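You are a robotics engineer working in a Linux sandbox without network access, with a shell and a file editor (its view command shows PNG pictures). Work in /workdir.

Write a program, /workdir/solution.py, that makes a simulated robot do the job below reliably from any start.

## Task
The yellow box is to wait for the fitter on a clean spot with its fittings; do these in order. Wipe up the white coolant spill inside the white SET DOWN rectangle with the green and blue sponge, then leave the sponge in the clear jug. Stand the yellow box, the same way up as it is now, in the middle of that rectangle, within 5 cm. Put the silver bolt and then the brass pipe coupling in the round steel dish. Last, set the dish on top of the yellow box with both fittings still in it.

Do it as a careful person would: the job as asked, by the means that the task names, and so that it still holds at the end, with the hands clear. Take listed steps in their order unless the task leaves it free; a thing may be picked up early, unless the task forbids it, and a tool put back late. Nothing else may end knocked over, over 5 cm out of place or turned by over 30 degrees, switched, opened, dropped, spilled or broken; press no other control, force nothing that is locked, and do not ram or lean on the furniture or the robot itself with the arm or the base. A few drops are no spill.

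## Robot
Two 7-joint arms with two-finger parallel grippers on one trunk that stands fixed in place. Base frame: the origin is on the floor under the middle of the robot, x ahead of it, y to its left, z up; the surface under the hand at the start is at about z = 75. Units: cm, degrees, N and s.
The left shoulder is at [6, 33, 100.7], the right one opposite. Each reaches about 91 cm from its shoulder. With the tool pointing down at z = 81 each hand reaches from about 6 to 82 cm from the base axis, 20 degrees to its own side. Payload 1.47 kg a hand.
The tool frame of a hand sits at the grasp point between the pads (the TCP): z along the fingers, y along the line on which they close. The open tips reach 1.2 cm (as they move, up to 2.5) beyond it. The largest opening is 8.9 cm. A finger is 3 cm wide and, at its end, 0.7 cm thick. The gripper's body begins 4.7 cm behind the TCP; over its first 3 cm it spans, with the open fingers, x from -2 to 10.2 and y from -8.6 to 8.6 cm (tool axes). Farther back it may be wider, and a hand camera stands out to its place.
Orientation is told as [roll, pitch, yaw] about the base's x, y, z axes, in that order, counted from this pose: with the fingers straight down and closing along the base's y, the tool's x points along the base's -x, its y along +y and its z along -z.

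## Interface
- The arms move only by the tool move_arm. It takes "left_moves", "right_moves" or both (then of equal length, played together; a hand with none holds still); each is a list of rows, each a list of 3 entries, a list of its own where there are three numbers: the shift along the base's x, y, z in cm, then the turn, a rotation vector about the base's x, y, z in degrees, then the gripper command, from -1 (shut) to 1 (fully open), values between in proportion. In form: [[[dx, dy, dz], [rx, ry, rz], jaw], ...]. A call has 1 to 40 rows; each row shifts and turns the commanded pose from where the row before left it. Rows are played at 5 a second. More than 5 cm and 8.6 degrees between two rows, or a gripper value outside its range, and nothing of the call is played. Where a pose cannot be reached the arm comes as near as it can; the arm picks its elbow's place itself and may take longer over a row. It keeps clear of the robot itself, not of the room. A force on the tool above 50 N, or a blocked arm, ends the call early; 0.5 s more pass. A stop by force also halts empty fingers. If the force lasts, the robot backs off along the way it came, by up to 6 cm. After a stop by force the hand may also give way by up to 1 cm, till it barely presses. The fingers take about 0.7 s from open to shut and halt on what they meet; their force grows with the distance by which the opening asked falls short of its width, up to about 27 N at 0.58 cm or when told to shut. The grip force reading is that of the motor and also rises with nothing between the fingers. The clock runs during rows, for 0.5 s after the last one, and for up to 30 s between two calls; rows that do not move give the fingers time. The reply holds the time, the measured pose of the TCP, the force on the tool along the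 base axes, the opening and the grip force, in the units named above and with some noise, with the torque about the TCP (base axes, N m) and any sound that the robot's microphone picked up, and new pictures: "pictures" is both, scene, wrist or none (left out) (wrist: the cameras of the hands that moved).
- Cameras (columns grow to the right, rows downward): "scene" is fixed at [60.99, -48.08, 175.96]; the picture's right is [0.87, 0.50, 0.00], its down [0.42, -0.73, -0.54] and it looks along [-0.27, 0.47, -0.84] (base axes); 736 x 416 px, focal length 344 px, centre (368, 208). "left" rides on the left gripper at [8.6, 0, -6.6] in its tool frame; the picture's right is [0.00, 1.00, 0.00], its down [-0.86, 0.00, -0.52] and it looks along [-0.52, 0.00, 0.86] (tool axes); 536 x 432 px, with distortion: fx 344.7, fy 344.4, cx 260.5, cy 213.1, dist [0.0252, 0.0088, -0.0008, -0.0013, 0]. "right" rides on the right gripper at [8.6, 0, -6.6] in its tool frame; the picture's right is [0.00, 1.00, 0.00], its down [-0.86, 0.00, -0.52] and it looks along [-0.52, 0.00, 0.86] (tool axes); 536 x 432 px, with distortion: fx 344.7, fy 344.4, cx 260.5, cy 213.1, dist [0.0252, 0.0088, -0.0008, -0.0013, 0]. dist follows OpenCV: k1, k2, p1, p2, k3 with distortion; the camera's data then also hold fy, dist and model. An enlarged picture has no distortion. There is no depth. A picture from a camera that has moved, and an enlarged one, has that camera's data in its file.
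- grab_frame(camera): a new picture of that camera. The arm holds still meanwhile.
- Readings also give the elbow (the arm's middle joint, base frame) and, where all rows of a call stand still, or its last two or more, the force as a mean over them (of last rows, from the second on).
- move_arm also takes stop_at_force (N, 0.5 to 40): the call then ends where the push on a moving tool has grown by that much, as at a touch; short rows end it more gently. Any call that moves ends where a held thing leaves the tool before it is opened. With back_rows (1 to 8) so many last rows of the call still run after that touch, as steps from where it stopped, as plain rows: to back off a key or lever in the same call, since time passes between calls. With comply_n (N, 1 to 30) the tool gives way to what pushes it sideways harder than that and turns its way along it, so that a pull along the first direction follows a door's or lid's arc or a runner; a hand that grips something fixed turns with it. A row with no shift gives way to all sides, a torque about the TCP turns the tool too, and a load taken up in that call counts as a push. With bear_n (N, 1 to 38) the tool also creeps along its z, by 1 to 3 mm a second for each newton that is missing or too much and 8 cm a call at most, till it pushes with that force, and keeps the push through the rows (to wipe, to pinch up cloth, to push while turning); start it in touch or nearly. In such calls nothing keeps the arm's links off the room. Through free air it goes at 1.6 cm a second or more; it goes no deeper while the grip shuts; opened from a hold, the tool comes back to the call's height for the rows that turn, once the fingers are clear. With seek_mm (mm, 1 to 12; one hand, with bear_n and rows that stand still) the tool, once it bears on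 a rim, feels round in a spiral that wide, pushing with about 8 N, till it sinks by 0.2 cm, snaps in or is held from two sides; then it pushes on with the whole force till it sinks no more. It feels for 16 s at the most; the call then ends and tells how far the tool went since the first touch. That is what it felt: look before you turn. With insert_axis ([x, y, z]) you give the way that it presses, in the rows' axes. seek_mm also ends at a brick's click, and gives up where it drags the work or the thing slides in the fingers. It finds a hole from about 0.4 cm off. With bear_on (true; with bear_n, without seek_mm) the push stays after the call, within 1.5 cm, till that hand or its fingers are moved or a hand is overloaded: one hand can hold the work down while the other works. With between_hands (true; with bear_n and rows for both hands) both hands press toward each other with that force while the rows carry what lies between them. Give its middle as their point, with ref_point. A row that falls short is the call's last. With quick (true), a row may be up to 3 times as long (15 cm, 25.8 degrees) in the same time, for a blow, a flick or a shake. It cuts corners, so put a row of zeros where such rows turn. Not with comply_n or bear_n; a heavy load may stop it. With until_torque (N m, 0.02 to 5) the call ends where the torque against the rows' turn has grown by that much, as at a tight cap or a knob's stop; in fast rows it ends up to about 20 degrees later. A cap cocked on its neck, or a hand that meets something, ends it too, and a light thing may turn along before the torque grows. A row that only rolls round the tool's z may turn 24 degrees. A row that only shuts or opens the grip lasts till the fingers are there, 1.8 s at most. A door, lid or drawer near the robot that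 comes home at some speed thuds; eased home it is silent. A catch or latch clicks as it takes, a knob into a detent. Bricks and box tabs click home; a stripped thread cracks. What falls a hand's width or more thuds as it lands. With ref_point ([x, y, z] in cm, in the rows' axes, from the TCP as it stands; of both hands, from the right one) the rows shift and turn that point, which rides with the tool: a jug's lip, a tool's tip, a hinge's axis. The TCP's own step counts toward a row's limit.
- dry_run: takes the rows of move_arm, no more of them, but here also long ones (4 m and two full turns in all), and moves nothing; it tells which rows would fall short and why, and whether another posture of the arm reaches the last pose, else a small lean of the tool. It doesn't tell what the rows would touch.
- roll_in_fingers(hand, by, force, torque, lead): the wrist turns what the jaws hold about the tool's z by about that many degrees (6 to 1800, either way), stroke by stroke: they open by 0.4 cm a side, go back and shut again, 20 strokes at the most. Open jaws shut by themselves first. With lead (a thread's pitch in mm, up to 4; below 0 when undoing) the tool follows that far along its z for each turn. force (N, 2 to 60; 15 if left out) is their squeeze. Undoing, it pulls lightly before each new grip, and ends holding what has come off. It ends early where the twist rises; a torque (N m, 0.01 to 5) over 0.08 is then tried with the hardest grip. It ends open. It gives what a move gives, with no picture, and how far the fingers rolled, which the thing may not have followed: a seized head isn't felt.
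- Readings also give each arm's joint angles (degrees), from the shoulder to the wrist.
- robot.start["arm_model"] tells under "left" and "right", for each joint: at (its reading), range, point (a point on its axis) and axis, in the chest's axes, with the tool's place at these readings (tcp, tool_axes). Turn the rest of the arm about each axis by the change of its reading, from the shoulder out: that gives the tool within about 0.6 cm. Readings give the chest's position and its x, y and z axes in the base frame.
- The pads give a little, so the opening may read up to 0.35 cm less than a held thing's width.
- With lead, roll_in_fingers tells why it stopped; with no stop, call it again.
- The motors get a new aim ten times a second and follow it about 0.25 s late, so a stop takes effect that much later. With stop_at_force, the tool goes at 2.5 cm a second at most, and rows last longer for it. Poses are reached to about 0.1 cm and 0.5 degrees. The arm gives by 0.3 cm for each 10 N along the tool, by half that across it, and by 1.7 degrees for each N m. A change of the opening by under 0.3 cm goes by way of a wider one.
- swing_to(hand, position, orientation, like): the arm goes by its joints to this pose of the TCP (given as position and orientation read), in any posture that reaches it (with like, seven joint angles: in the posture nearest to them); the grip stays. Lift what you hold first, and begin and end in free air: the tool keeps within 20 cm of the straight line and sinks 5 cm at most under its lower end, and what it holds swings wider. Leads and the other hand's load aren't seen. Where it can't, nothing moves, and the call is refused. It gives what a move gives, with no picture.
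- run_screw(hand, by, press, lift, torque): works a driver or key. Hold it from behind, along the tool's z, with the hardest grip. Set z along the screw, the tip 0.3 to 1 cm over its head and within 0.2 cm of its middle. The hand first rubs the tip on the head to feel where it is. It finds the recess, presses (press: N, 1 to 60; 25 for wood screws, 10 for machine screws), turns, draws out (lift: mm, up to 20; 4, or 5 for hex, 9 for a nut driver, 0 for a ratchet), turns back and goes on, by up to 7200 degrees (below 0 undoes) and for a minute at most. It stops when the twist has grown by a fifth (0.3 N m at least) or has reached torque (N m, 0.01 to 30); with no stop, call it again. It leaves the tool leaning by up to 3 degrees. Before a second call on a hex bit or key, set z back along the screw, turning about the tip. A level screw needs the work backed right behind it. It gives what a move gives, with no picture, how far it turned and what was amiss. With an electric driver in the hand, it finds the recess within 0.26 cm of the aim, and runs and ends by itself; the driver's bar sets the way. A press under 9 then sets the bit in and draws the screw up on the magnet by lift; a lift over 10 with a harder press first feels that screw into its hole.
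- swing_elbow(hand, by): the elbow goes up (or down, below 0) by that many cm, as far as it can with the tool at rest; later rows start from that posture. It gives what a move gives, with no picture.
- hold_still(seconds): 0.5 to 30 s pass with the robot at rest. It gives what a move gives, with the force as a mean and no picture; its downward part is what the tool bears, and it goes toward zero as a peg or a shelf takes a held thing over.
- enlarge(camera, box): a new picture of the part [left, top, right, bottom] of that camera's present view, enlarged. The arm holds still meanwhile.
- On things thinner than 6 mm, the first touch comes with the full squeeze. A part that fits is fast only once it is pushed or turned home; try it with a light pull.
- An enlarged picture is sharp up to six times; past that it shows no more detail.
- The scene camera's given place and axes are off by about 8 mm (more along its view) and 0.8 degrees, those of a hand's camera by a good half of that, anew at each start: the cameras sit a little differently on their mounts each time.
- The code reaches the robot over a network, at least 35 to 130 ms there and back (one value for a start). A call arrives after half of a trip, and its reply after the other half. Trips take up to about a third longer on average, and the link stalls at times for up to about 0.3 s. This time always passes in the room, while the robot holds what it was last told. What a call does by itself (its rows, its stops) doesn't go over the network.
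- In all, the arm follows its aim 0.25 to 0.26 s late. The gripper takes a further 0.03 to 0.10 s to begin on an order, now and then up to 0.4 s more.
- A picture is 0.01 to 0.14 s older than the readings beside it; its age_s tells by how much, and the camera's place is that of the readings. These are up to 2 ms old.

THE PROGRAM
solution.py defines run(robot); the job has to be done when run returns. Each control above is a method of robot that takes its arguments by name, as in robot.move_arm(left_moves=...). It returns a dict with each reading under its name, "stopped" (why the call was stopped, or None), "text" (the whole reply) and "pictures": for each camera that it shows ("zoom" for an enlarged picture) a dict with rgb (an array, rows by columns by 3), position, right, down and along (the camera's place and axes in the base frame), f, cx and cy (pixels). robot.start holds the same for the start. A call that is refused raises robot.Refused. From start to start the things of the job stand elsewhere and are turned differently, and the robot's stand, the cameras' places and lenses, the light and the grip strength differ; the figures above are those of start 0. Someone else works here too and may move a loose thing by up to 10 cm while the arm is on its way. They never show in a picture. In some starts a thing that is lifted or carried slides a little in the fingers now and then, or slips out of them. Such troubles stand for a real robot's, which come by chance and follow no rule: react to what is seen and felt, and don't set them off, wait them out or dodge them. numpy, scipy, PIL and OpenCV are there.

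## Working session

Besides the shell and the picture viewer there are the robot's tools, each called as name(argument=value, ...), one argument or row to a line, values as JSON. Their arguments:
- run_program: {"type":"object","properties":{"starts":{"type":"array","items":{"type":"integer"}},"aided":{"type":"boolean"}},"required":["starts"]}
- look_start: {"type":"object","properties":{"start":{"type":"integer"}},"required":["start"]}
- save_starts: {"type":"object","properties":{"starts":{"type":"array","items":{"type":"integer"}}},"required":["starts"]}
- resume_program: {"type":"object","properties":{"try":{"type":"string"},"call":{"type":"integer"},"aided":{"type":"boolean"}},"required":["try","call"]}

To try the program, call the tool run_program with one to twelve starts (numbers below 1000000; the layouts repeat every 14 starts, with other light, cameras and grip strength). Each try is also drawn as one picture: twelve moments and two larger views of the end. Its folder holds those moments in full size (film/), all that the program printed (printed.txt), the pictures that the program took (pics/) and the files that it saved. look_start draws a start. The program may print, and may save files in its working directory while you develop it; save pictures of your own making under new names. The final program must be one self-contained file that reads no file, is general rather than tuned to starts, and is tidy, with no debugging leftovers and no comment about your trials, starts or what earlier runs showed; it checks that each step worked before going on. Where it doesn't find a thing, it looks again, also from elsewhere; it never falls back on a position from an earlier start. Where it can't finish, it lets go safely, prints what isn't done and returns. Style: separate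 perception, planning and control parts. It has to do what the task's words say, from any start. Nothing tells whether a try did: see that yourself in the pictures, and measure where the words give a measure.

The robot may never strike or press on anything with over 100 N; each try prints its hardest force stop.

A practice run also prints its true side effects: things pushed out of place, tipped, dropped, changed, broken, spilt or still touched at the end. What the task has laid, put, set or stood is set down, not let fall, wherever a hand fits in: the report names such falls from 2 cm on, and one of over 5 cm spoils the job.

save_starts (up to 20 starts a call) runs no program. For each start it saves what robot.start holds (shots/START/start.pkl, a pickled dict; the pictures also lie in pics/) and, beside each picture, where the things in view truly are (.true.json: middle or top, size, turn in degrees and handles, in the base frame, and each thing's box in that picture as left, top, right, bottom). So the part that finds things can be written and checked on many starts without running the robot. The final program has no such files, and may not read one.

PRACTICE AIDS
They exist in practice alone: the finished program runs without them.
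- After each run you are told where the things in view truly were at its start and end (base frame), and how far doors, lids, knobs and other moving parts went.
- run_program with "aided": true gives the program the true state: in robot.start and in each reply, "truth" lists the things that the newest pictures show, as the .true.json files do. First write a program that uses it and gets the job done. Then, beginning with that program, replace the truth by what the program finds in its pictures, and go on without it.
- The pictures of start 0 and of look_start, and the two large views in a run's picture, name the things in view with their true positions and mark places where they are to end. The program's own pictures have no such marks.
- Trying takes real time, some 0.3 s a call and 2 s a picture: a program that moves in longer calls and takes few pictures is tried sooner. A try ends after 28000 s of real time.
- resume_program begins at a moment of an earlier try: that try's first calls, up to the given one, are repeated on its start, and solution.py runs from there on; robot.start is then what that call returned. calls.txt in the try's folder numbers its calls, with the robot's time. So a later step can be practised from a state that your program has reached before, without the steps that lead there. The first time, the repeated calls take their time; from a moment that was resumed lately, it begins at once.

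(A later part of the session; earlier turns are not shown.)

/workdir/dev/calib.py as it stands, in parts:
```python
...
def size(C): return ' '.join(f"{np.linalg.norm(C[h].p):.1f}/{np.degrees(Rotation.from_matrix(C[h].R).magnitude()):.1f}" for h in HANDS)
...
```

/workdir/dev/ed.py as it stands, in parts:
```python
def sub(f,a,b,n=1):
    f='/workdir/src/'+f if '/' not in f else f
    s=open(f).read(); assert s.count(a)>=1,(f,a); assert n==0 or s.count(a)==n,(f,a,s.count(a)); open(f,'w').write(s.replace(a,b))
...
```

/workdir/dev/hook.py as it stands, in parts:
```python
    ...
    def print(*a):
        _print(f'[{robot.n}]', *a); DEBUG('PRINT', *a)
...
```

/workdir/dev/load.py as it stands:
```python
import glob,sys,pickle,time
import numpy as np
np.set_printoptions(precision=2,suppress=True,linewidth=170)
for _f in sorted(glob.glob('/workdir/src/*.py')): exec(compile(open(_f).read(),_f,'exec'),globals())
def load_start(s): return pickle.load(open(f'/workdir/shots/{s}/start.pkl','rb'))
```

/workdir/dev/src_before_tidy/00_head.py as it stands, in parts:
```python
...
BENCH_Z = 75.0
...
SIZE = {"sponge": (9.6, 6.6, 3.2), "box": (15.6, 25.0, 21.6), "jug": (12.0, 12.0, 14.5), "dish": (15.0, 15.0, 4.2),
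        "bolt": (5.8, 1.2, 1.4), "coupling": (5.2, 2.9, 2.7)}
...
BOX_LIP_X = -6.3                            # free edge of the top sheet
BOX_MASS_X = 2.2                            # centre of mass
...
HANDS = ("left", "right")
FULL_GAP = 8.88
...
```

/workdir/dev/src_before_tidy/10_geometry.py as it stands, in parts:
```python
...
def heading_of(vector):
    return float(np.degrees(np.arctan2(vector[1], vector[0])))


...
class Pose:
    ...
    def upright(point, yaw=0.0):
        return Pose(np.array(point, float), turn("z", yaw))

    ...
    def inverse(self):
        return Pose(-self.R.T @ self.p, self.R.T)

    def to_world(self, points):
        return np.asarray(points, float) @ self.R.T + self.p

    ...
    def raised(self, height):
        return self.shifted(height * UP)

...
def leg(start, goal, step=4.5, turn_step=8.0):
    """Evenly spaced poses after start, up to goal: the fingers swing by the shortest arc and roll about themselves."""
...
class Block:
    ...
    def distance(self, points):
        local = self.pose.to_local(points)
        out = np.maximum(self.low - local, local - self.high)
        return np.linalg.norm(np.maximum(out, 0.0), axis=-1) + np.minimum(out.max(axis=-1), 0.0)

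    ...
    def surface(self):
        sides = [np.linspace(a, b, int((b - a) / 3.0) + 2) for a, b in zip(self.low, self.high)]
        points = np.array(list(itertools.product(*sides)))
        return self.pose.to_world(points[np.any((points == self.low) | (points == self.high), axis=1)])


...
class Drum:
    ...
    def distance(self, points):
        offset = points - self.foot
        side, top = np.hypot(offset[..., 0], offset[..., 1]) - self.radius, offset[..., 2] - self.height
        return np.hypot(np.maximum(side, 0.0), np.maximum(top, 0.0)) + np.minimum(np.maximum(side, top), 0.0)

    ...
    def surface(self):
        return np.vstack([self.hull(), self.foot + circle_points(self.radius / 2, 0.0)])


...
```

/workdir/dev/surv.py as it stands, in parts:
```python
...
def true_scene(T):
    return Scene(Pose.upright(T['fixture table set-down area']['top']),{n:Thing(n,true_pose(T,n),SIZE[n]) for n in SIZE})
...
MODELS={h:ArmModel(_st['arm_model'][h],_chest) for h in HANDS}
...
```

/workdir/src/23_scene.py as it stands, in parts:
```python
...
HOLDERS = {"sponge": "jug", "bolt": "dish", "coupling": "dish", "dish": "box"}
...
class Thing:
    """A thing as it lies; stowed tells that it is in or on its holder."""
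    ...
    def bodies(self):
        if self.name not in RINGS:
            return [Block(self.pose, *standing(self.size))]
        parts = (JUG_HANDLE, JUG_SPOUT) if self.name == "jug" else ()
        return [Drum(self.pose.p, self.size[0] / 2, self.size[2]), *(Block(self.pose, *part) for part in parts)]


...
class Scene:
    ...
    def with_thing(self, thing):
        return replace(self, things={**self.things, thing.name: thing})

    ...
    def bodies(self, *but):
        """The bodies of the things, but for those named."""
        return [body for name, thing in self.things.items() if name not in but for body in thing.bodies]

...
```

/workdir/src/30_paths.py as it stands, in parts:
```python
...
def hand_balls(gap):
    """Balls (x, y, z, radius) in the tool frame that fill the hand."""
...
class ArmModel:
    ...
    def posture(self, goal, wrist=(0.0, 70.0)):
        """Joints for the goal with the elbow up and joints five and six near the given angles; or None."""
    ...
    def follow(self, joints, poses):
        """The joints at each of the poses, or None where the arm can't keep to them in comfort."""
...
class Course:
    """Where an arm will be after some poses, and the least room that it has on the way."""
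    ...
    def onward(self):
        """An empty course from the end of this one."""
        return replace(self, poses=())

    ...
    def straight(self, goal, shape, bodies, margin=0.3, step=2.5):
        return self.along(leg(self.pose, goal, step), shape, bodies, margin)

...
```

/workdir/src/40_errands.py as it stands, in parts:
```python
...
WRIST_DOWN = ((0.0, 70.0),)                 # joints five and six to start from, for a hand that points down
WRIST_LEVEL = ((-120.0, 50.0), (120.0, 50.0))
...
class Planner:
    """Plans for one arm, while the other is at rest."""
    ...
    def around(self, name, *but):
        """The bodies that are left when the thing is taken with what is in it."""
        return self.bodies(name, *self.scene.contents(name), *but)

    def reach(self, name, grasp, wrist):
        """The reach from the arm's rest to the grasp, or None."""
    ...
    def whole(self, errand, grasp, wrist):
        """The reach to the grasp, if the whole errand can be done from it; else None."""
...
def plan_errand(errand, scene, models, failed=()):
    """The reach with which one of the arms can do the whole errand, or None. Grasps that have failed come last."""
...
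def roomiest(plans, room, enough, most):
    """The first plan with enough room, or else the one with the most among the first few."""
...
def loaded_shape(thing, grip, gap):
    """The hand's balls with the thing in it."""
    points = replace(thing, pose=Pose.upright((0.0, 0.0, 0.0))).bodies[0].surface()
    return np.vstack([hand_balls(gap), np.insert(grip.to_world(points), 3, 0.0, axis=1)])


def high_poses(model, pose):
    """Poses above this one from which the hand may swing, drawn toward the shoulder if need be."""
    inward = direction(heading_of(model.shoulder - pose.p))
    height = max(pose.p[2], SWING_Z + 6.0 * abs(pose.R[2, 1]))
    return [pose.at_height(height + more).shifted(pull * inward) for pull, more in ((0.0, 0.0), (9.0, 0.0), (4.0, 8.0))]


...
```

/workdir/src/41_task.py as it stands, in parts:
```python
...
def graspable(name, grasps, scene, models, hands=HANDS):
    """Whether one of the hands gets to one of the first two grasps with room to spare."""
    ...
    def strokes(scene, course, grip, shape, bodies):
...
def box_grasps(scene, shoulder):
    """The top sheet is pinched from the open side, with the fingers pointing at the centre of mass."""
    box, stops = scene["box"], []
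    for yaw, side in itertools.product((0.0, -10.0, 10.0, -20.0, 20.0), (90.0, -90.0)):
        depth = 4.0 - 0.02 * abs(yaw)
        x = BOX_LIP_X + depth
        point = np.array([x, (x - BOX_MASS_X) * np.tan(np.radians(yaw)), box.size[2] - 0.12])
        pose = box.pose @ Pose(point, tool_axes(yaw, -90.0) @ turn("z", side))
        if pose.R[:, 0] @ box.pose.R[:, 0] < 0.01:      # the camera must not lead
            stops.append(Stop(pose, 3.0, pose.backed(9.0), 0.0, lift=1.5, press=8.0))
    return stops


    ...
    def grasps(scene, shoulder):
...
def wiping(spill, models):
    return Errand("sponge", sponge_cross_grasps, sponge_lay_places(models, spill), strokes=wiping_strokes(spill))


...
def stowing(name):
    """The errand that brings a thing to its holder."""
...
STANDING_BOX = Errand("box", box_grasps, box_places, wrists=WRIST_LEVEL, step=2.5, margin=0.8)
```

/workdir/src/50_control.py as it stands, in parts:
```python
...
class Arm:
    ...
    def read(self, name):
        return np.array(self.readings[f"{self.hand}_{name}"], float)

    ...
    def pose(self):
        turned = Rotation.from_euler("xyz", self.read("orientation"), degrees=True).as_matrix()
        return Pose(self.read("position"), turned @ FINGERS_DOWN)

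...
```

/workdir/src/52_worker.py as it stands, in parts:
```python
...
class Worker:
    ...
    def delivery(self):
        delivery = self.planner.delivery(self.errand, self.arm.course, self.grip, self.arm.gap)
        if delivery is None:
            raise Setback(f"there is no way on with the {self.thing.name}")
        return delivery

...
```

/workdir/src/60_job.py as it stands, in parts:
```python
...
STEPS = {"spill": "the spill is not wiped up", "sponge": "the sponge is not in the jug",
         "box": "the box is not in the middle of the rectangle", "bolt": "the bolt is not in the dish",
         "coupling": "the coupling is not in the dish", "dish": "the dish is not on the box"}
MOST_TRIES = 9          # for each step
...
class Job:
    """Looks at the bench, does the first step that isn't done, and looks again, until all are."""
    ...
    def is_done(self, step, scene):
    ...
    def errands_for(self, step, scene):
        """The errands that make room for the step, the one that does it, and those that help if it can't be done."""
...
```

```bash
cd /workdir && md5sum solution.py dev/solution_clean_v1.py; ls dev; cat dev/plantest.py; head -40 dev/surv.py; nproc
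```

```text
be3492a1d76d75e06cc30ed18281362b  solution.py
be3492a1d76d75e06cc30ed18281362b  dev/solution_clean_v1.py
21_area_old.py
calib.py
calibstress.py
dishdata.py
dishstat.py
e1.py
e2.py
e3.py
e4.py
e5.py
ed.py
grid.py
hook.py
kin.py
layouts.pkl
load.py
mk.sh
mont.py
plantest.py
replay.py
solution_clean_v1.py
spillsheet.py
spy.py
src_before_tidy
surv.py
tr.sh
why.py
xlib.py
exec(open('/workdir/dev/surv.py').read())
def desc(pose):
    z=pose.R[:,2]; return f"{pose.p.round(0)} tilt{np.degrees(np.arccos(-z[2])):.0f} hd{heading_of(-pose.R[:,0]):.0f}"
def do(err,sc,label,quiet=False):
    t0=time.process_time(); r=plan_errand(err,sc,MODELS); t=time.process_time()-t0
    if r is None:
        print(f'   {label}: NONE t{t:.1f}'); return None
    th=sc[err.name]; grip=r.grasp.pose.inverse()@th.pose; P=Planner(MODELS,r.hand,sc)
    c=r.way_in.straight(r.grasp.pose.raised(r.grasp.lift),loaded_shape(th,grip,r.grasp.squeeze),P.around(err.name,th.stowed and HOLDERS[err.name]))
    if err.strokes: c=P.strokes(err,c,grip,r.grasp.squeeze)[-1]
    d=P.delivery(err,c.onward(),grip,r.grasp.squeeze)
    new=d.place.pose@grip
    if not quiet: print(f"   {label}: {r.hand} {desc(r.grasp.pose)} sw{len(r.swings)} q{r.way_in.joints.round().astype(int)} -> {desc(d.place.pose)} rows{len(d.across.poses)} top{max(p.p[2] for p in d.across.poses):.1f} high{sum(p.p[2]>88 for p in d.across.poses)} room {r.way_in.room:.1f}/{d.room:.1f} t{t:.1f}")
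    return sc.with_thing(replace(th,pose=Pose.upright(new.p,new.yaw),stowed=bool(err.holder)))
if __name__=='__main__':
  for k in (map(int,sys.argv[1:]) if len(sys.argv)>1 else range(14)):
    sc=true_scene(LAY[k]); print(k,sc.area.p[:2],{n:(*t.pose.p[:2].round(0).tolist(),round(t.pose.yaw)) for n,t in sc.things.items()})
    spill=sc.area.to_world([[-5.5,-6,0],[4.8,2.5,0]])
    s2=do(wiping(spill,MODELS),sc,'wipe')
    if not s2 or k in (12,13):
        s2=do(dragging(MODELS),sc,'drag'); s2=s2 and do(wiping(spill,MODELS),s2,'wipe')
    if s2: do(stowing('sponge'),s2,'stow')
    sc=replace(sc,things={n:t for n,t in sc.things.items() if n!='sponge'})
    for n in FITTINGS:
        if lies_in(sc[n],kept_clear(sc),1.5): sc=do(moving_aside(n,MODELS),sc,'aside '+n) or sc
    sc=do(STANDING_BOX,sc,'box') or sc.with_thing(replace(sc['box'],pose=sc.area))
    for n in (*FITTINGS,'dish'): sc=do(stowing(n),sc,n) or sc
exec(open('/workdir/dev/load.py').read())
def load_log(path):
    L=pickle.load(open(path,'rb'))
    for e in L:
        e['pic']['rgb']=cv2.imdecode(e['pic'].pop('png'),1)
    return L
def survey(s):
    return load_log(glob.glob(f'/workdir/runs/00[78]_start{s}/log.pkl')[0])
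def montage(ims,out,cols,labels=None,maxw=1700):
    w=max(i.shape[1] for i in ims); h=max(i.shape[0] for i in ims)
    rows=(len(ims)+cols-1)//cols
    M=np.zeros((h*rows,w*cols,3),np.uint8)
    for k,i in enumerate(ims):
        if i.ndim==2: i=np.dstack([i]*3)
        i=np.ascontiguousarray(np.clip(i,0,255).astype(np.uint8))
        if labels: cv2.putText(i,str(labels[k]),(4,14),0,0.5,(255,0,255),1,cv2.LINE_AA)
        M[(k//cols)*h:(k//cols)*h+i.shape[0],(k%cols)*w:(k%cols)*w+i.shape[1]]=i
    if M.shape[1]>maxw: M=cv2.resize(M,(maxw,M.shape[0]*maxw//M.shape[1]),interpolation=cv2.INTER_AREA)
    cv2.imwrite(out,M[:,:,::-1])

MOUNT=Pose(np.array([8.6,0,-6.6]),np.column_stack([[0,1,0],[-.857,0,-.515],[-.515,0,.857]]))
def entry_view(e,C=None,gap=FULL_GAP):
    p=e['pic']; cam=Pose(np.array(p['position']),np.column_stack([p['right'],p['down'],p['along']]))
    return View.of(e['cam'],p,C[e['cam']] if C else NO_CORRECTION).without_balls(place_balls(cam@MOUNT.inverse(),hand_balls(gap)))
def survey_views(s,L=None):
    L=L or survey(s); E={e['tag']+(e['cam'][0] if e['tag']=='start' else ''):e for e in L if e['cam']!='scene'}
    T=L[-1]['T']; vs=[entry_view(E[k]) for k in ('L1','R1','L2','R2')]
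    area,C=fit_area(vs,Pose.upright(T['fixture table set-down area']['top']))
    return {k:entry_view(e,C) for k,e in E.items()},T,area
def true_pose(T,name):
    t=T[{'jug':'measuring jug','dish':'steel parts dish','box':'yellow box','coupling':'brass coupling'}.get(name,name)]
    p=np.array([*t['centre'][:2],t['foot_top_z'][0] if 'foot_top_z' in t else 75.0])
    if name=='sponge':
        c=np.array(t['corners']); d=max((c[1]-c[0],c[2]-c[1]),key=np.linalg.norm); return Pose.upright(p,heading_of(d))
    if name=='jug': p=p-1.45*direction(t['yaw'])
    return Pose.upright(p,t['yaw'])
def true_scene(T):
    return Scene(Pose.upright(T['fixture table set-down area']['top']),{n:Thing(n,true_pose(T,n),SIZE[n]) for n in SIZE})
def scene_error(sc,T):
    o=''
2
```

```bash
cd /workdir && cat dev/load.py; python3 - <<'E'
exec(open('/workdir/dev/surv.py').read())
import itertools
rel={}
for k in range(14):
    sc=true_scene(LAY[k])
    print(k,sc.area.p[:2],' '.join(f"{n}({t.pose.p[0]-sc.area.p[0]:.0f},{t.pose.p[1]-sc.area.p[1]:.0f})" for n,t in sc.things.items()))
    for a,b in itertools.combinations(sc.things,2):
        g=min(body.distance(bb.surface()).min() for body in sc[a].bodies for bb in sc[b].bodies)
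        rel.setdefault((a,b),[]).append(g)
for k,v in rel.items(): print(k,np.sort(v)[:4].round(1))
print({k:type(v) for k,v in LAY[0].items()})
E
```

```text
import glob,sys,pickle,time
import numpy as np
np.set_printoptions(precision=2,suppress=True,linewidth=170)
for _f in sorted(glob.glob('/workdir/src/*.py')): exec(compile(open(_f).read(),_f,'exec'),globals())
def load_start(s): return pickle.load(open(f'/workdir/shots/{s}/start.pkl','rb'))
0 [61. 12.] sponge(-13,-3) box(-4,-43) jug(-17,26) dish(-29,-37) bolt(-25,0) coupling(-10,-18)
1 [66. 12.] sponge(3,-23) box(-4,-49) jug(-29,1) dish(-28,-49) bolt(-23,-30) coupling(-14,-29)
2 [66. 22.] sponge(-14,5) box(-4,-48) jug(-29,-7) dish(-26,-51) bolt(-27,-30) coupling(-18,-30)
3 [66. 12.] sponge(-16,-8) box(-4,-45) jug(-23,11) dish(-28,-40) bolt(-20,-25) coupling(-30,-7)
4 [66. 17.] sponge(-9,-25) box(-4,-49) jug(-24,18) dish(-24,-61) bolt(-31,-20) coupling(-32,-10)
5 [61. 22.] sponge(-5,-31) box(-4,-49) jug(-29,-2) dish(-29,-46) bolt(-32,-30) coupling(-14,-28)
6 [61. 12.] sponge(-9,-18) box(-4,-48) jug(-17,24) dish(-28,-50) bolt(-18,-24) coupling(-7,-27)
7 [56. 12.] sponge(3,-14) box(-4,-47) jug(-27,3) dish(-24,-47) bolt(-8,-22) coupling(-26,-32)
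8 [66. 17.] sponge(-8,10) box(-4,-46) jug(-26,20) dish(-22,-50) bolt(-8,-27) coupling(-29,-28)
9 [66. 17.] sponge(-3,-18) box(-4,-49) jug(-26,14) dish(-29,-57) bolt(-17,-41) coupling(-14,-18)
10 [56. 22.] sponge(2,-26) box(-4,-45) jug(-27,2) dish(-27,-32) bolt(-8,-20) coupling(-20,-13)
11 [61. 17.] sponge(0,-15) box(2,-38) jug(-30,8) dish(-23,-55) bolt(-22,-26) coupling(-17,-10)
12 [66. 17.] sponge(-12,-30) box(-4,-49) jug(-30,17) dish(-30,-56) bolt(-20,-41) coupling(-26,-27)
13 [61. 17.] sponge(-4,-28) box(-4,-48) jug(-27,22) dish(-28,-58) bolt(-30,-30) coupling(-33,0)
('sponge', 'box') [1.8 2.2 2.3 3.2]
('sponge', 'jug') [ 7.4 10.1 10.2 17.8]
('sponge', 'dish') [15.6 16.7 18.4 20.9]
('sponge', 'bolt') [2.8 4.  7.  7.3]
('sponge', 'coupling') [2.6 3.2 3.5 5.9]
('box', 'jug') [26.5 31.1 31.6 31.7]
('box', 'dish') [3.2 4.4 4.7 6.3]
('box', 'bolt') [1.8 3.3 5.9 7.9]
('box', 'coupling') [4.9 5.4 6.  6.1]
('jug', 'dish') [20.  26.4 30.7 32. ]
('jug', 'bolt') [16.  16.4 18.3 19. ]
('jug', 'coupling') [ 7.4 11.4 12.8 13.8]
('dish', 'bolt') [7.6 7.8 9.  9.8]
('dish', 'coupling') [ 5.7 10.1 12.4 12.4]
('bolt', 'coupling') [5.4 5.7 6.  8. ]
{'sponge': <class 'dict'>, 'measuring jug': <class 'dict'>, 'yellow box': <class 'dict'>, 'fixture table set-down area': <class 'dict'>, 'bolt': <class 'dict'>, 'steel parts dish': <class 'dict'>, 'brass coupling': <class 'dict'>, 'outer green start button': <class 'dict'>, 'blue reset button': <class 'dict'>, 'red emergency stop': <class 'dict'>, 'power switch': <class 'dict'>}
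```

```bash
cd /workdir && cat > dev/randplan.py <<'E'
import os
os.environ['OMP_NUM_THREADS']=os.environ['OPENBLAS_NUM_THREADS']='1'
exec(open('/workdir/dev/surv.py').read())
cv2.setNumThreads(1)
from types import SimpleNamespace
RANGES={'box':None,'jug':((-30,-17),(-8,27)),'dish':((-30,-21),(-62,-31)),'sponge':((-17,4),(-32,12)),'bolt':((-33,-6),(-42,2)),'coupling':((-33,-6),(-35,2))}
def gap(a,b): return min(min(x.distance(y.surface()).min(),y.distance(x.surface()).min()) for x in a.bodies for y in b.bodies)
def layout(seed):
    g=np.random.default_rng(seed)
    area=Pose.upright((g.choice([56,61,66]),g.choice([12,17,22]),BENCH_Z))
    wet=area.to_world([[x,y,0] for x in (-5.5,0,4.8) for y in (-6,-2,2.5)])
    things={}
    for n,r in RANGES.items():
        while True:
            if n=='box': xy,yaw=((-4,g.uniform(-49.5,-42)) if g.random()<.85 else (g.uniform(-4,3),g.uniform(-46,-36))),0.0
            else: xy,yaw=(g.uniform(*r[0]),g.uniform(*r[1])),g.uniform(-180,180)
            t=Thing(n,area@Pose.upright((*xy,0),yaw),SIZE[n])
            least={'dish':3.0,'jug':4.0}
            if all(gap(t,o)>max(1.8,least.get(n,0),least.get(m,0)) for m,o in things.items()) and t.bodies[0].distance(wet).min()>1.5: break
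        things[n]=t
    return Scene(area,things)
def outcome(err,r,sc):
    th=sc[err.name]; grip=r.grasp.pose.inverse()@th.pose; P=Planner(MODELS,r.hand,sc)
    c=r.way_in.straight(r.grasp.pose.raised(r.grasp.lift),loaded_shape(th,grip,r.grasp.squeeze),P.around(err.name,th.stowed and HOLDERS[err.name]))
    if err.strokes: c=P.strokes(err,c,grip,r.grasp.squeeze)[-1]
    d=P.delivery(err,c.onward(),grip,r.grasp.squeeze); new=d.place.pose@grip
    if err.holder=='jug': t=Thing('sponge',sc['jug'].pose,(2.,2.,9.6),True)
    else: t=replace(th,pose=Pose.upright(new.p if err.holder else (*new.p[:2],BENCH_Z),new.yaw),stowed=bool(err.holder))
    return sc.with_thing(t),d
def play(sc,verbose=False):
    job=Job.__new__(Job); job.lookout=SimpleNamespace(models=MODELS); job.failed_grasps=[]; job.wipes=0
    job.spill=sc.area.to_world([[x,y,0] for x in (-5.5,0,4.8) for y in (-6,-2,2.5)])
    story=[]; tries=dict.fromkeys(STEPS,0)
    while True:
        undone=[s for s in STEPS if not job.is_done(s,sc)]
        if not undone: return True,story,sc
        step=undone[0]
        if tries[step]==MOST_TRIES: story.append(f'LOOP:{step}'); return False,story,sc
        tries[step]+=1; t0=time.process_time()
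        errands=job.errands_for(step,sc)
        plans=((e,plan_errand(e,sc,MODELS,[])) for e in errands)
        plan=roomiest((p for p in plans if p[1]),lambda p:p[1].way_in.room,1.0,most=len(errands))
        t=time.process_time()-t0
        if plan is None: story.append(f'NONE:{step}({t:.0f}s)'); return False,story,sc
        e,r=plan; sc,d=outcome(e,r,sc)
        kind='wipe' if e.strokes else 'drag' if e.drags else 'put' if e.holder or e.name=='box' else 'move'
        story.append(f"{kind}-{e.name}:{r.hand[0]}"+(f"(room{min(r.way_in.room,d.room):.1f})" if min(r.way_in.room,d.room)<1 else '')+(f"({t:.0f}s)" if t>8 else ''))
        if e.strokes: job.wipes+=1; job.spill=()
def show(sc): return f"{sc.area.p[:2]} "+' '.join(f"{n}({t.pose.p[0]-sc.area.p[0]:.0f},{t.pose.p[1]-sc.area.p[1]:.0f},{t.pose.yaw:.0f})" for n,t in sc.things.items())
if __name__=='__main__':
    seeds=range(*map(int,sys.argv[1].split(':'))) if ':' in sys.argv[1] else map(int,sys.argv[1:])
    for seed in seeds:
        sc=layout(seed); ok,story,end=play(sc)
        print(seed,'ok  ' if ok else 'FAIL',' '.join(story),'' if ok else '\n      '+show(end),flush=True)
E
(timeout 560 python3 dev/randplan.py 0:400:2 > v/rp0.txt 2>&1 &) ; timeout 560 python3 dev/randplan.py 1:400:2 > v/rp1.txt 2>&1; cat v/rp0.txt v/rp1.txt | grep -c " ok "; grep -h -A1 FAIL v/rp0.txt v/rp1.txt | grep -v "^--" | cut -c1-220; tail -3 v/rp0.txt
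```

```text
156
8 FAIL drag-sponge:r drag-sponge:r drag-sponge:r drag-sponge:l drag-sponge:l drag-sponge:l drag-sponge:l drag-sponge:l drag-sponge:l LOOP:spill 
      [66. 12.] box(-2,-38,0) jug(-19,6,-22) dish(-27,-59,-8) sponge(-3,-3,-174) bolt(-28,-25,-38) coupling(-26,-18,4)
30 FAIL wipe-sponge:l put-sponge:l move-bolt:r NONE:box(1s) 
      [56. 12.] box(-4,-49,0) jug(-22,19,132) dish(-27,-59,-36) sponge(-22,19,132) bolt(-17,-12,88) coupling(-19,-2,-124)
54 FAIL wipe-sponge:l put-sponge:r NONE:box(1s) 
      [56. 12.] box(-4,-49,0) jug(-22,-5,-16) dish(-24,-58,153) sponge(-22,-5,-16) bolt(-32,-23,47) coupling(-28,-33,-142)
60 FAIL drag-sponge:r wipe-sponge:l put-sponge:l NONE:box(1s) 
      [56. 12.] box(-4,-49,0) jug(-17,22,18) dish(-21,-31,-38) sponge(-17,22,18) bolt(-31,-20,-166) coupling(-20,1,-46)
86 FAIL move-coupling:r wipe-sponge:l put-sponge:l put-box:r NONE:bolt(0s) 
      [66. 17.] box(0,0,-8) jug(-25,5,106) dish(-27,-57,-81) sponge(-25,5,106) bolt(-16,-4,91) coupling(-20,-24,-133)
92 FAIL move-coupling:l wipe-sponge:l put-sponge:l(room0.8) put-box:r put-bolt:r move-coupling:l move-coupling:l move-coupling:l move-coupling:l move-coupling:l move-coupling:l move-coupling:l move-coupling:l move-coupli
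      [61. 17.] box(0,0,-0) jug(-26,-7,129) dish(-30,-62,49) sponge(-26,-7,129) bolt(-32,-64,139) coupling(-15,28,54)
53 FAIL drag-sponge:r drag-sponge:r drag-sponge:l drag-sponge:r drag-sponge:l drag-sponge:l drag-sponge:l drag-sponge:l drag-sponge:l LOOP:spill 
      [66. 12.] box(-4,-47,0) jug(-18,-4,60) dish(-23,-41,179) sponge(-5,15,-72) bolt(-31,-7,-45) coupling(-14,-21,173)
97 FAIL drag-sponge:l drag-sponge:l drag-sponge:l drag-sponge:l drag-sponge:l drag-sponge:l drag-sponge:l drag-sponge:l drag-sponge:l LOOP:spill 
      [56. 22.] box(-4,-46,0) jug(-17,-2,89) dish(-30,-60,-54) sponge(0,15,-119) bolt(-16,-25,-155) coupling(-18,-31,-164)
113 FAIL wipe-sponge:l put-sponge:r move-bolt:l NONE:box(1s) 
      [56. 12.] box(-4,-48,0) jug(-22,8,180) dish(-26,-57,-164) sponge(-22,8,180) bolt(-19,-9,108) coupling(-27,-32,-3)
127 FAIL drag-sponge:l drag-sponge:l drag-sponge:l drag-sponge:l drag-sponge:l drag-sponge:l drag-sponge:l drag-sponge:l drag-sponge:l LOOP:spill 
      [61. 12.] box(-4,-47,0) jug(-18,3,31) dish(-30,-34,-115) sponge(-0,4,109) bolt(-25,-16,-28) coupling(-14,-18,170)
135 FAIL drag-sponge:r drag-sponge:r drag-sponge:r drag-sponge:l drag-sponge:l drag-sponge:l drag-sponge:l drag-sponge:l drag-sponge:l LOOP:spill 
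      [61. 17.] box(-4,-43,0) jug(-17,-0,-114) dish(-25,-45,-121) sponge(-4,12,42) bolt(-25,-17,-153) coupling(-20,-27,40)
190 ok   wipe-sponge:l put-sponge:l put-box:r put-bolt:r put-coupling:r put-dish:r 
192 ok   wipe-sponge:l put-sponge:l put-box:r put-bolt:l put-coupling:l(room0.8) put-dish:r 
194 ok   wipe-sponge:l put-sponge:l put-box:r put-bolt:l put-coupling:l put-dish:r(room0.8) 
```

```bash
cd /workdir && cat > dev/e6.py <<'E'
__name__='x'
exec(open('/workdir/dev/randplan.py').read())
print(MODELS['right'].low,MODELS['right'].high)
sc=layout(54); sc=replace(sc,things={n:t for n,t in sc.things.items() if n!='sponge'}); print(show(sc))
for hand in HANDS:
    P=Planner(MODELS,hand,sc); m=P.model
    for i,g in enumerate(box_grasps(sc,None)):
        for w in WRIST_LEVEL:
            out=[]
            for pose in high_poses(m,g.outside):
                j=m.posture(pose,w)
                if j is None: out.append('nopost'); continue
                e=Course(m,pose,j)
                tr=m.follow(j,leg(pose,g.outside,4.5))
                if tr is None: out.append('down-ik'); continue
                wd=e.straight(g.outside,hand_balls(FULL_GAP),P.bodies(),1.0,4.5)
                if not wd: out.append('down-hit'); continue
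                tr=m.follow(wd.joints,leg(g.outside,g.pose,2.5))
                if tr is None: out.append('in-ik'); continue
                wi=wd.onward().straight(g.pose,hand_balls(3),P.bodies('box'))
                if not wi: out.append('in-hit'); continue
                out.append('ok'+str(wi.joints.round())+('W' if P.whole(STANDING_BOX,g,w) else '-'))
            print(hand,i,round(heading_of(g.pose.R[:,2])),g.pose.R[:,0].round(1),w,out)
E
python3 dev/e6.py
```

```text
[-175. -116. -175.   -3. -175.  -95. -175.] [175. 118. 175. 181. 175. 178. 175.]
[56. 12.] box(-4,-49,0) jug(-22,-5,-16) dish(-24,-58,153) bolt(-32,-23,47) coupling(-28,-33,-142)
left 0 0 [-0.  1. -0.] (-120.0, 50.0) ['nopost', 'down-hit', 'nopost']
left 0 0 [-0.  1. -0.] (120.0, 50.0) ['nopost', 'nopost', 'nopost']
left 1 0 [-0. -1. -0.] (-120.0, 50.0) ['down-hit', 'down-hit', 'in-ik']
left 1 0 [-0. -1. -0.] (120.0, 50.0) ['nopost', 'nopost', 'nopost']
left 2 -10 [-0.2 -1.  -0. ] (-120.0, 50.0) ['down-hit', 'down-hit', 'ok[  73.   61.   -5.   58. -102.   63.   33.]-']
left 2 -10 [-0.2 -1.  -0. ] (120.0, 50.0) ['nopost', 'nopost', 'nopost']
left 3 10 [-0.2  1.  -0. ] (-120.0, 50.0) ['nopost', 'down-ik', 'nopost']
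left 3 10 [-0.2  1.  -0. ] (120.0, 50.0) ['nopost', 'nopost', 'nopost']
left 4 -20 [-0.3 -0.9 -0. ] (-120.0, 50.0) ['down-hit', 'down-hit', 'ok[  71.   51.   -5.   73. -115.   55.   44.]-']
left 4 -20 [-0.3 -0.9 -0. ] (120.0, 50.0) ['nopost', 'nopost', 'nopost']
left 5 20 [-0.3  0.9 -0. ] (-120.0, 50.0) ['nopost', 'nopost', 'nopost']
left 5 20 [-0.3  0.9 -0. ] (120.0, 50.0) ['nopost', 'nopost', 'nopost']
right 0 0 [-0.  1. -0.] (-120.0, 50.0) ['nopost', 'nopost', 'nopost']
right 0 0 [-0.  1. -0.] (120.0, 50.0) ['down-ik', 'nopost', 'nopost']
right 1 0 [-0. -1. -0.] (-120.0, 50.0) ['nopost', 'nopost', 'nopost']
right 1 0 [-0. -1. -0.] (120.0, 50.0) ['down-ik', 'nopost', 'down-ik']
right 2 -10 [-0.2 -1.  -0. ] (-120.0, 50.0) ['down-ik', 'nopost', 'down-ik']
right 2 -10 [-0.2 -1.  -0. ] (120.0, 50.0) ['nopost', 'nopost', 'nopost']
right 3 10 [-0.2  1.  -0. ] (-120.0, 50.0) ['nopost', 'nopost', 'nopost']
right 3 10 [-0.2  1.  -0. ] (120.0, 50.0) ['down-ik', 'nopost', 'nopost']
right 4 -20 [-0.3 -0.9 -0. ] (-120.0, 50.0) ['down-ik', 'nopost', 'nopost']
right 4 -20 [-0.3 -0.9 -0. ] (120.0, 50.0) ['nopost', 'nopost', 'nopost']
right 5 20 [-0.3  0.9 -0. ] (-120.0, 50.0) ['nopost', 'nopost', 'nopost']
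right 5 20 [-0.3  0.9 -0. ] (120.0, 50.0) ['ok[-43. -11.  13. 164. 127.  75. 113.]-', 'nopost', 'nopost']
```

```bash
cd /workdir && cat > dev/e7.py <<'E'
__name__='x'
exec(open('/workdir/dev/randplan.py').read())
for ax,ay in ((56,12),(56,17),(61,12)):
  area=Pose.upright((ax,ay,BENCH_Z))
  for by in (-51,-50,-49,-48,-47,-46,-45,-44,-42):
    sc=Scene(area,{'box':Thing('box',area@Pose.upright((-4,by,0)),SIZE['box'])})
    o=''
    for hand in HANDS:
        P=Planner(MODELS,hand,sc); o+=' '+hand+' '
        for g in box_grasps(sc,None):
            for w in WRIST_LEVEL:
                r=P.reach('box',g,w)
                o+='.' if not r else 'W' if P.whole(STANDING_BOX,g,w) else 'r'
            o+=' '
    print(ax,ay,by,(ax-4,ay+by),o,flush=True)
E
python3 dev/e7.py; grep -h "errand box" runs/01[4-9]_start*/trace.txt | awk '{print $5,$6,$7,$8,$9}' | sed -E 's/\.[0-9]//g' | sort | uniq -c | sort -k2 | head -40
```

```text
56 12 -51 (52, -39)  left .. .. .. .. .. ..  right .. .. .. .. .. .r 
56 12 -50 (52, -38)  left .. .. .. .. .. ..  right .. .. .. .. .. .r 
56 12 -49 (52, -37)  left .. .. .. .. .. ..  right .. .. .. .. .. .r 
56 12 -48 (52, -36)  left .. .. .. .. W. ..  right .. .. .. .. .. .r 
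56 12 -47 (52, -35)  left .. .. .. .. W. ..  right .. .. .. .. .. .. 
56 12 -46 (52, -34)  left .. .. .. .. W. ..  right .. .. .. .. .. .. 
56 12 -45 (52, -33)  left .. .. .. .. W. ..  right .. .. .. .. .. .. 
56 12 -44 (52, -32)  left .. .. .. .. W. ..  right .. .. .. .. .. .. 
56 12 -42 (52, -30)  left .. .. .. .. W. ..  right .. .. .. .. W. .. 
56 17 -51 (52, -34)  left .. .. .. .. W. ..  right .. .. .. .. .. .. 
56 17 -50 (52, -33)  left .. .. .. .. W. ..  right .. .. .. .. .. .. 
56 17 -49 (52, -32)  left .. .. .. .. W. ..  right .. .. .. .. .. .. 
56 17 -48 (52, -31)  left .. .. .. .. W. ..  right .. .. .. .. .. .. 
56 17 -47 (52, -30)  left .. .. .. .. W. ..  right .. .. .. .. W. .. 
56 17 -46 (52, -29)  left .. .. .. .. W. ..  right .. .. .. .. W. .. 
56 17 -45 (52, -28)  left .. .. W. .. W. ..  right .. .. .. .. W. .. 
56 17 -44 (52, -27)  left .. .. W. .. W. ..  right .. .. .. .. W. .. 
56 17 -42 (52, -25)  left .. .. W. .. W. ..  right .. .. .. .. W. .. 
61 12 -51 (57, -39)  left .. .. .. .. W. ..  right .. .. .. .r W. .r 
61 12 -50 (57, -38)  left .. .. .. .. W. ..  right .. .. .. .r W. .r 
61 12 -49 (57, -37)  left .. .. .. .. W. ..  right .. .. .. .r W. .r 
61 12 -48 (57, -36)  left .. .. .. .. W. ..  right .. .. .. .r W. .r 
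61 12 -47 (57, -35)  left .. .. .. .. W. ..  right .. .. .. .. W. .r 
61 12 -46 (57, -34)  left .. .. W. .. W. ..  right .. .. .. .. W. .r 
61 12 -45 (57, -33)  left .. .. W. .. W. ..  right .. .. .. .. W. .r 
61 12 -44 (57, -32)  left .. .. W. .. W. ..  right .. .. .. .. W. .r 
61 12 -42 (57, -30)  left .. .. W. .. W. ..  right .. .. W. .. W. .r 
      5 left [ 49 -22 96]
      3 left [ 49 -33 96]
      1 left [65 14. 96] [
      4 right [ 54 -26 96]
      6 right [ 54 -29 96]
      1 right [ 54 -29. 96]
      2 right [ 54 -34 96]
      3 right [ 59 -25 96]
      1 right [ 59 -27 96]
      1 right [ 59 -28. 96]
      4 right [ 59 -30 96]
      6 right [ 59 -31 96]
      1 right [ 59 -31. 96]
      1 right [ 59 -32. 96]
      2 right [ 59 -36 96]
      3 right [ 60 -20 96]
```

```bash
cd /workdir && cp -r src dev/src_v1 && cat dev/ed.py && python3 - <<'E'
exec(open('/workdir/dev/ed.py').read())
sub('src/41_task.py','''    """The top sheet is pinched from the open side, with the fingers pointing at the centre of mass."""
    box, stops = scene["box"], []
    for yaw, side in itertools.product((0.0, -10.0, 10.0, -20.0, 20.0), (90.0, -90.0)):
        depth = 4.0 - 0.02 * abs(yaw)
        x = BOX_LIP_X + depth
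        point = np.array([x, (x - BOX_MASS_X) * np.tan(np.radians(yaw)), box.size[2] - 0.12])
''','''    """The top sheet is pinched from the open side, with the fingers pointing at the centre of mass or close by."""
    box, stops = scene["box"], []
    for yaw, side in itertools.product((0.0, -10.0, 10.0, -20.0, 20.0, -28.0, 28.0), (90.0, -90.0)):
        x = BOX_LIP_X + np.interp(abs(yaw), (0.0, 20.0, 28.0), (4.0, 3.6, 3.05))       # the palm stays off the edge
        point = np.array([x, np.clip((x - BOX_MASS_X) * np.tan(np.radians(yaw)), -2.0, 2.0), box.size[2] - 0.12])
''')
E
python3 dev/e7.py
```

```text
def sub(f,a,b,n=1):
    f='/workdir/src/'+f if '/' not in f else f
    s=open(f).read(); assert s.count(a)>=1,(f,a); assert n==0 or s.count(a)==n,(f,a,s.count(a)); open(f,'w').write(s.replace(a,b))
def between(f,a,b,new):
    """replaces from the start of a up to (not including) b; b=None: to the end"""
    f='/workdir/src/'+f if '/' not in f else f
    s=open(f).read(); assert s.count(a)==1,(f,a,s.count(a)); i=s.index(a); j=len(s) if b is None else s.index(b,i+1)
    open(f,'w').write(s[:i]+new+s[j:])
56 12 -51 (52, -39)  left .. .. .. .. .. .. r. ..  right .. .. .. .. .. .r .. .r 
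56 12 -50 (52, -38)  left .. .. .. .. .. .. r. ..  right .. .. .. .. .. .r .. .r 
56 12 -49 (52, -37)  left .. .. .. .. .. .. r. ..  right .. .. .. .. .. .r .. .r 
56 12 -48 (52, -36)  left .. .. .. .. W. .. r. ..  right .. .. .. .. .. .r .. .r 
56 12 -47 (52, -35)  left .. .. .. .. W. .. r. ..  right .. .. .. .. .. .. W. .r 
56 12 -46 (52, -34)  left .. .. .. .. W. .. r. ..  right .. .. .. .. .. .. W. .r 
56 12 -45 (52, -33)  left .. .. .. .. W. .. r. ..  right .. .. .. .. .. .. W. .r 
56 12 -44 (52, -32)  left .. .. .. .. W. .. r. ..  right .. .. .. .. .. .. W. .r 
56 12 -42 (52, -30)  left .. .. .. .. W. .. r. ..  right .. .. .. .. W. .. W. .. 
56 17 -51 (52, -34)  left .. .. .. .. W. .. r. ..  right .. .. .. .. .. .. r. .r 
56 17 -50 (52, -33)  left .. .. .. .. W. .. r. ..  right .. .. .. .. .. .. r. .r 
56 17 -49 (52, -32)  left .. .. .. .. W. .. r. ..  right .. .. .. .. .. .. r. .r 
56 17 -48 (52, -31)  left .. .. .. .. W. .. r. ..  right .. .. .. .. .. .. r. .r 
56 17 -47 (52, -30)  left .. .. .. .. W. .. r. ..  right .. .. .. .. W. .. r. .. 
56 17 -46 (52, -29)  left .. .. .. .. W. .. r. ..  right .. .. .. .. W. .. r. .. 
56 17 -45 (52, -28)  left .. .. W. .. W. .. r. ..  right .. .. .. .. W. .. r. .. 
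56 17 -44 (52, -27)  left .. .. W. .. W. .. r. ..  right .. .. .. .. W. .. r. .. 
56 17 -42 (52, -25)  left .. .. W. .. W. .. r. ..  right .. .. .. .. W. .. r. .. 
61 12 -51 (57, -39)  left .. .. .. .. W. .. r. ..  right .. .. .. .r W. .r W. .r 
61 12 -50 (57, -38)  left .. .. .. .. W. .. r. ..  right .. .. .. .r W. .r W. .r 
61 12 -49 (57, -37)  left .. .. .. .. W. .. r. ..  right .. .. .. .r W. .r W. .r 
61 12 -48 (57, -36)  left .. .. .. .. W. .. r. ..  right .. .. .. .r W. .r W. .r 
61 12 -47 (57, -35)  left .. .. .. .. W. .. r. ..  right .. .. .. .. W. .r W. .r 
61 12 -46 (57, -34)  left .. .. W. .. W. .. r. ..  right .. .. .. .. W. .r W. .r 
61 12 -45 (57, -33)  left .. .. W. .. W. .. r. ..  right .. .. .. .. W. .r W. .r 
61 12 -44 (57, -32)  left .. .. W. .. W. .. r. ..  right .. .. .. .. W. .r W. .r 
61 12 -42 (57, -30)  left .. .. W. .. W. .. r. ..  right .. .. W. .. W. .r W. .r 
```

```bash
cd /workdir && cat > dev/e8.py <<'E'
__name__='x'
exec(open('/workdir/dev/randplan.py').read())
for seed in (8,53,97,127,135):
    sc=layout(seed); print(seed,show(sc))
    spill=sc.area.to_world([[x,y,0] for x in (-5.5,0,4.8) for y in (-6,-2,2.5)]); e=wiping(spill,MODELS)
    for hand in HANDS:
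        P=Planner(MODELS,hand,sc); o=''
        for g in e.grasps(sc,None):
            r=P.reach('sponge',g,WRIST_DOWN[0])
            if not r: o+='.'; continue
            th=sc['sponge']; grip=g.pose.inverse()@th.pose
            c=r.way_in.straight(g.pose.raised(g.lift),loaded_shape(th,grip,g.squeeze),P.around('sponge'))
            s=c and P.strokes(e,c,grip,g.squeeze)
            o+='r' if not s else 's' if not P.delivery(e,s[-1].onward(),grip,g.squeeze) else 'W'
        n=0;m=0;tot=0
        for x in (-2,3):
          for y in (0,-9,9,-14,14):
            for yaw in range(0,180,30):
                then=sc.with_thing(replace(sc['sponge'],pose=sc.area@Pose.upright((x,y,0),yaw))); tot+=1
                if graspable('sponge',sponge_end_grasps,then,MODELS,[hand]):
                    n+=1; m+=plan_errand(stowing('sponge'),then,{**MODELS}) is not None if n<4 else 0
        print('  ',hand,o,'endgraspable',n,'of',tot,'stow of first 3',m,flush=True)
E
python3 dev/e8.py
```

```text
8 [66. 12.] box(-2,-38,0) jug(-19,6,-22) dish(-27,-59,-8) sponge(-9,-19,-174) bolt(-28,-25,-38) coupling(-26,-18,4)
   left ........ endgraspable 4 of 60 stow of first 3 3
   right ........ endgraspable 2 of 60 stow of first 3 2
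53 [66. 12.] box(-4,-47,0) jug(-18,-4,60) dish(-23,-41,179) sponge(-1,-19,-72) bolt(-31,-7,-45) coupling(-14,-21,173)
   left ...ss..s endgraspable 0 of 60 stow of first 3 0
   right rrrrr..r endgraspable 0 of 60 stow of first 3 0
97 [56. 22.] box(-4,-46,0) jug(-17,-2,89) dish(-30,-60,-54) sponge(-3,9,-119) bolt(-16,-25,-155) coupling(-18,-31,-164)
   left ssssr..r endgraspable 1 of 60 stow of first 3 1
   right ..r..... endgraspable 0 of 60 stow of first 3 0
127 [61. 12.] box(-4,-47,0) jug(-18,3,31) dish(-30,-34,-115) sponge(3,-13,109) bolt(-25,-16,-28) coupling(-14,-18,170)
   left rrs..rr. endgraspable 1 of 60 stow of first 3 1
   right rrrrrr.. endgraspable 1 of 60 stow of first 3 1
135 [61. 17.] box(-4,-43,0) jug(-17,-0,-114) dish(-25,-45,-121) sponge(-10,-22,42) bolt(-25,-17,-153) coupling(-20,-27,40)
   left sss..rr. endgraspable 0 of 60 stow of first 3 0
   right .r...r.. endgraspable 0 of 60 stow of first 3 0
```

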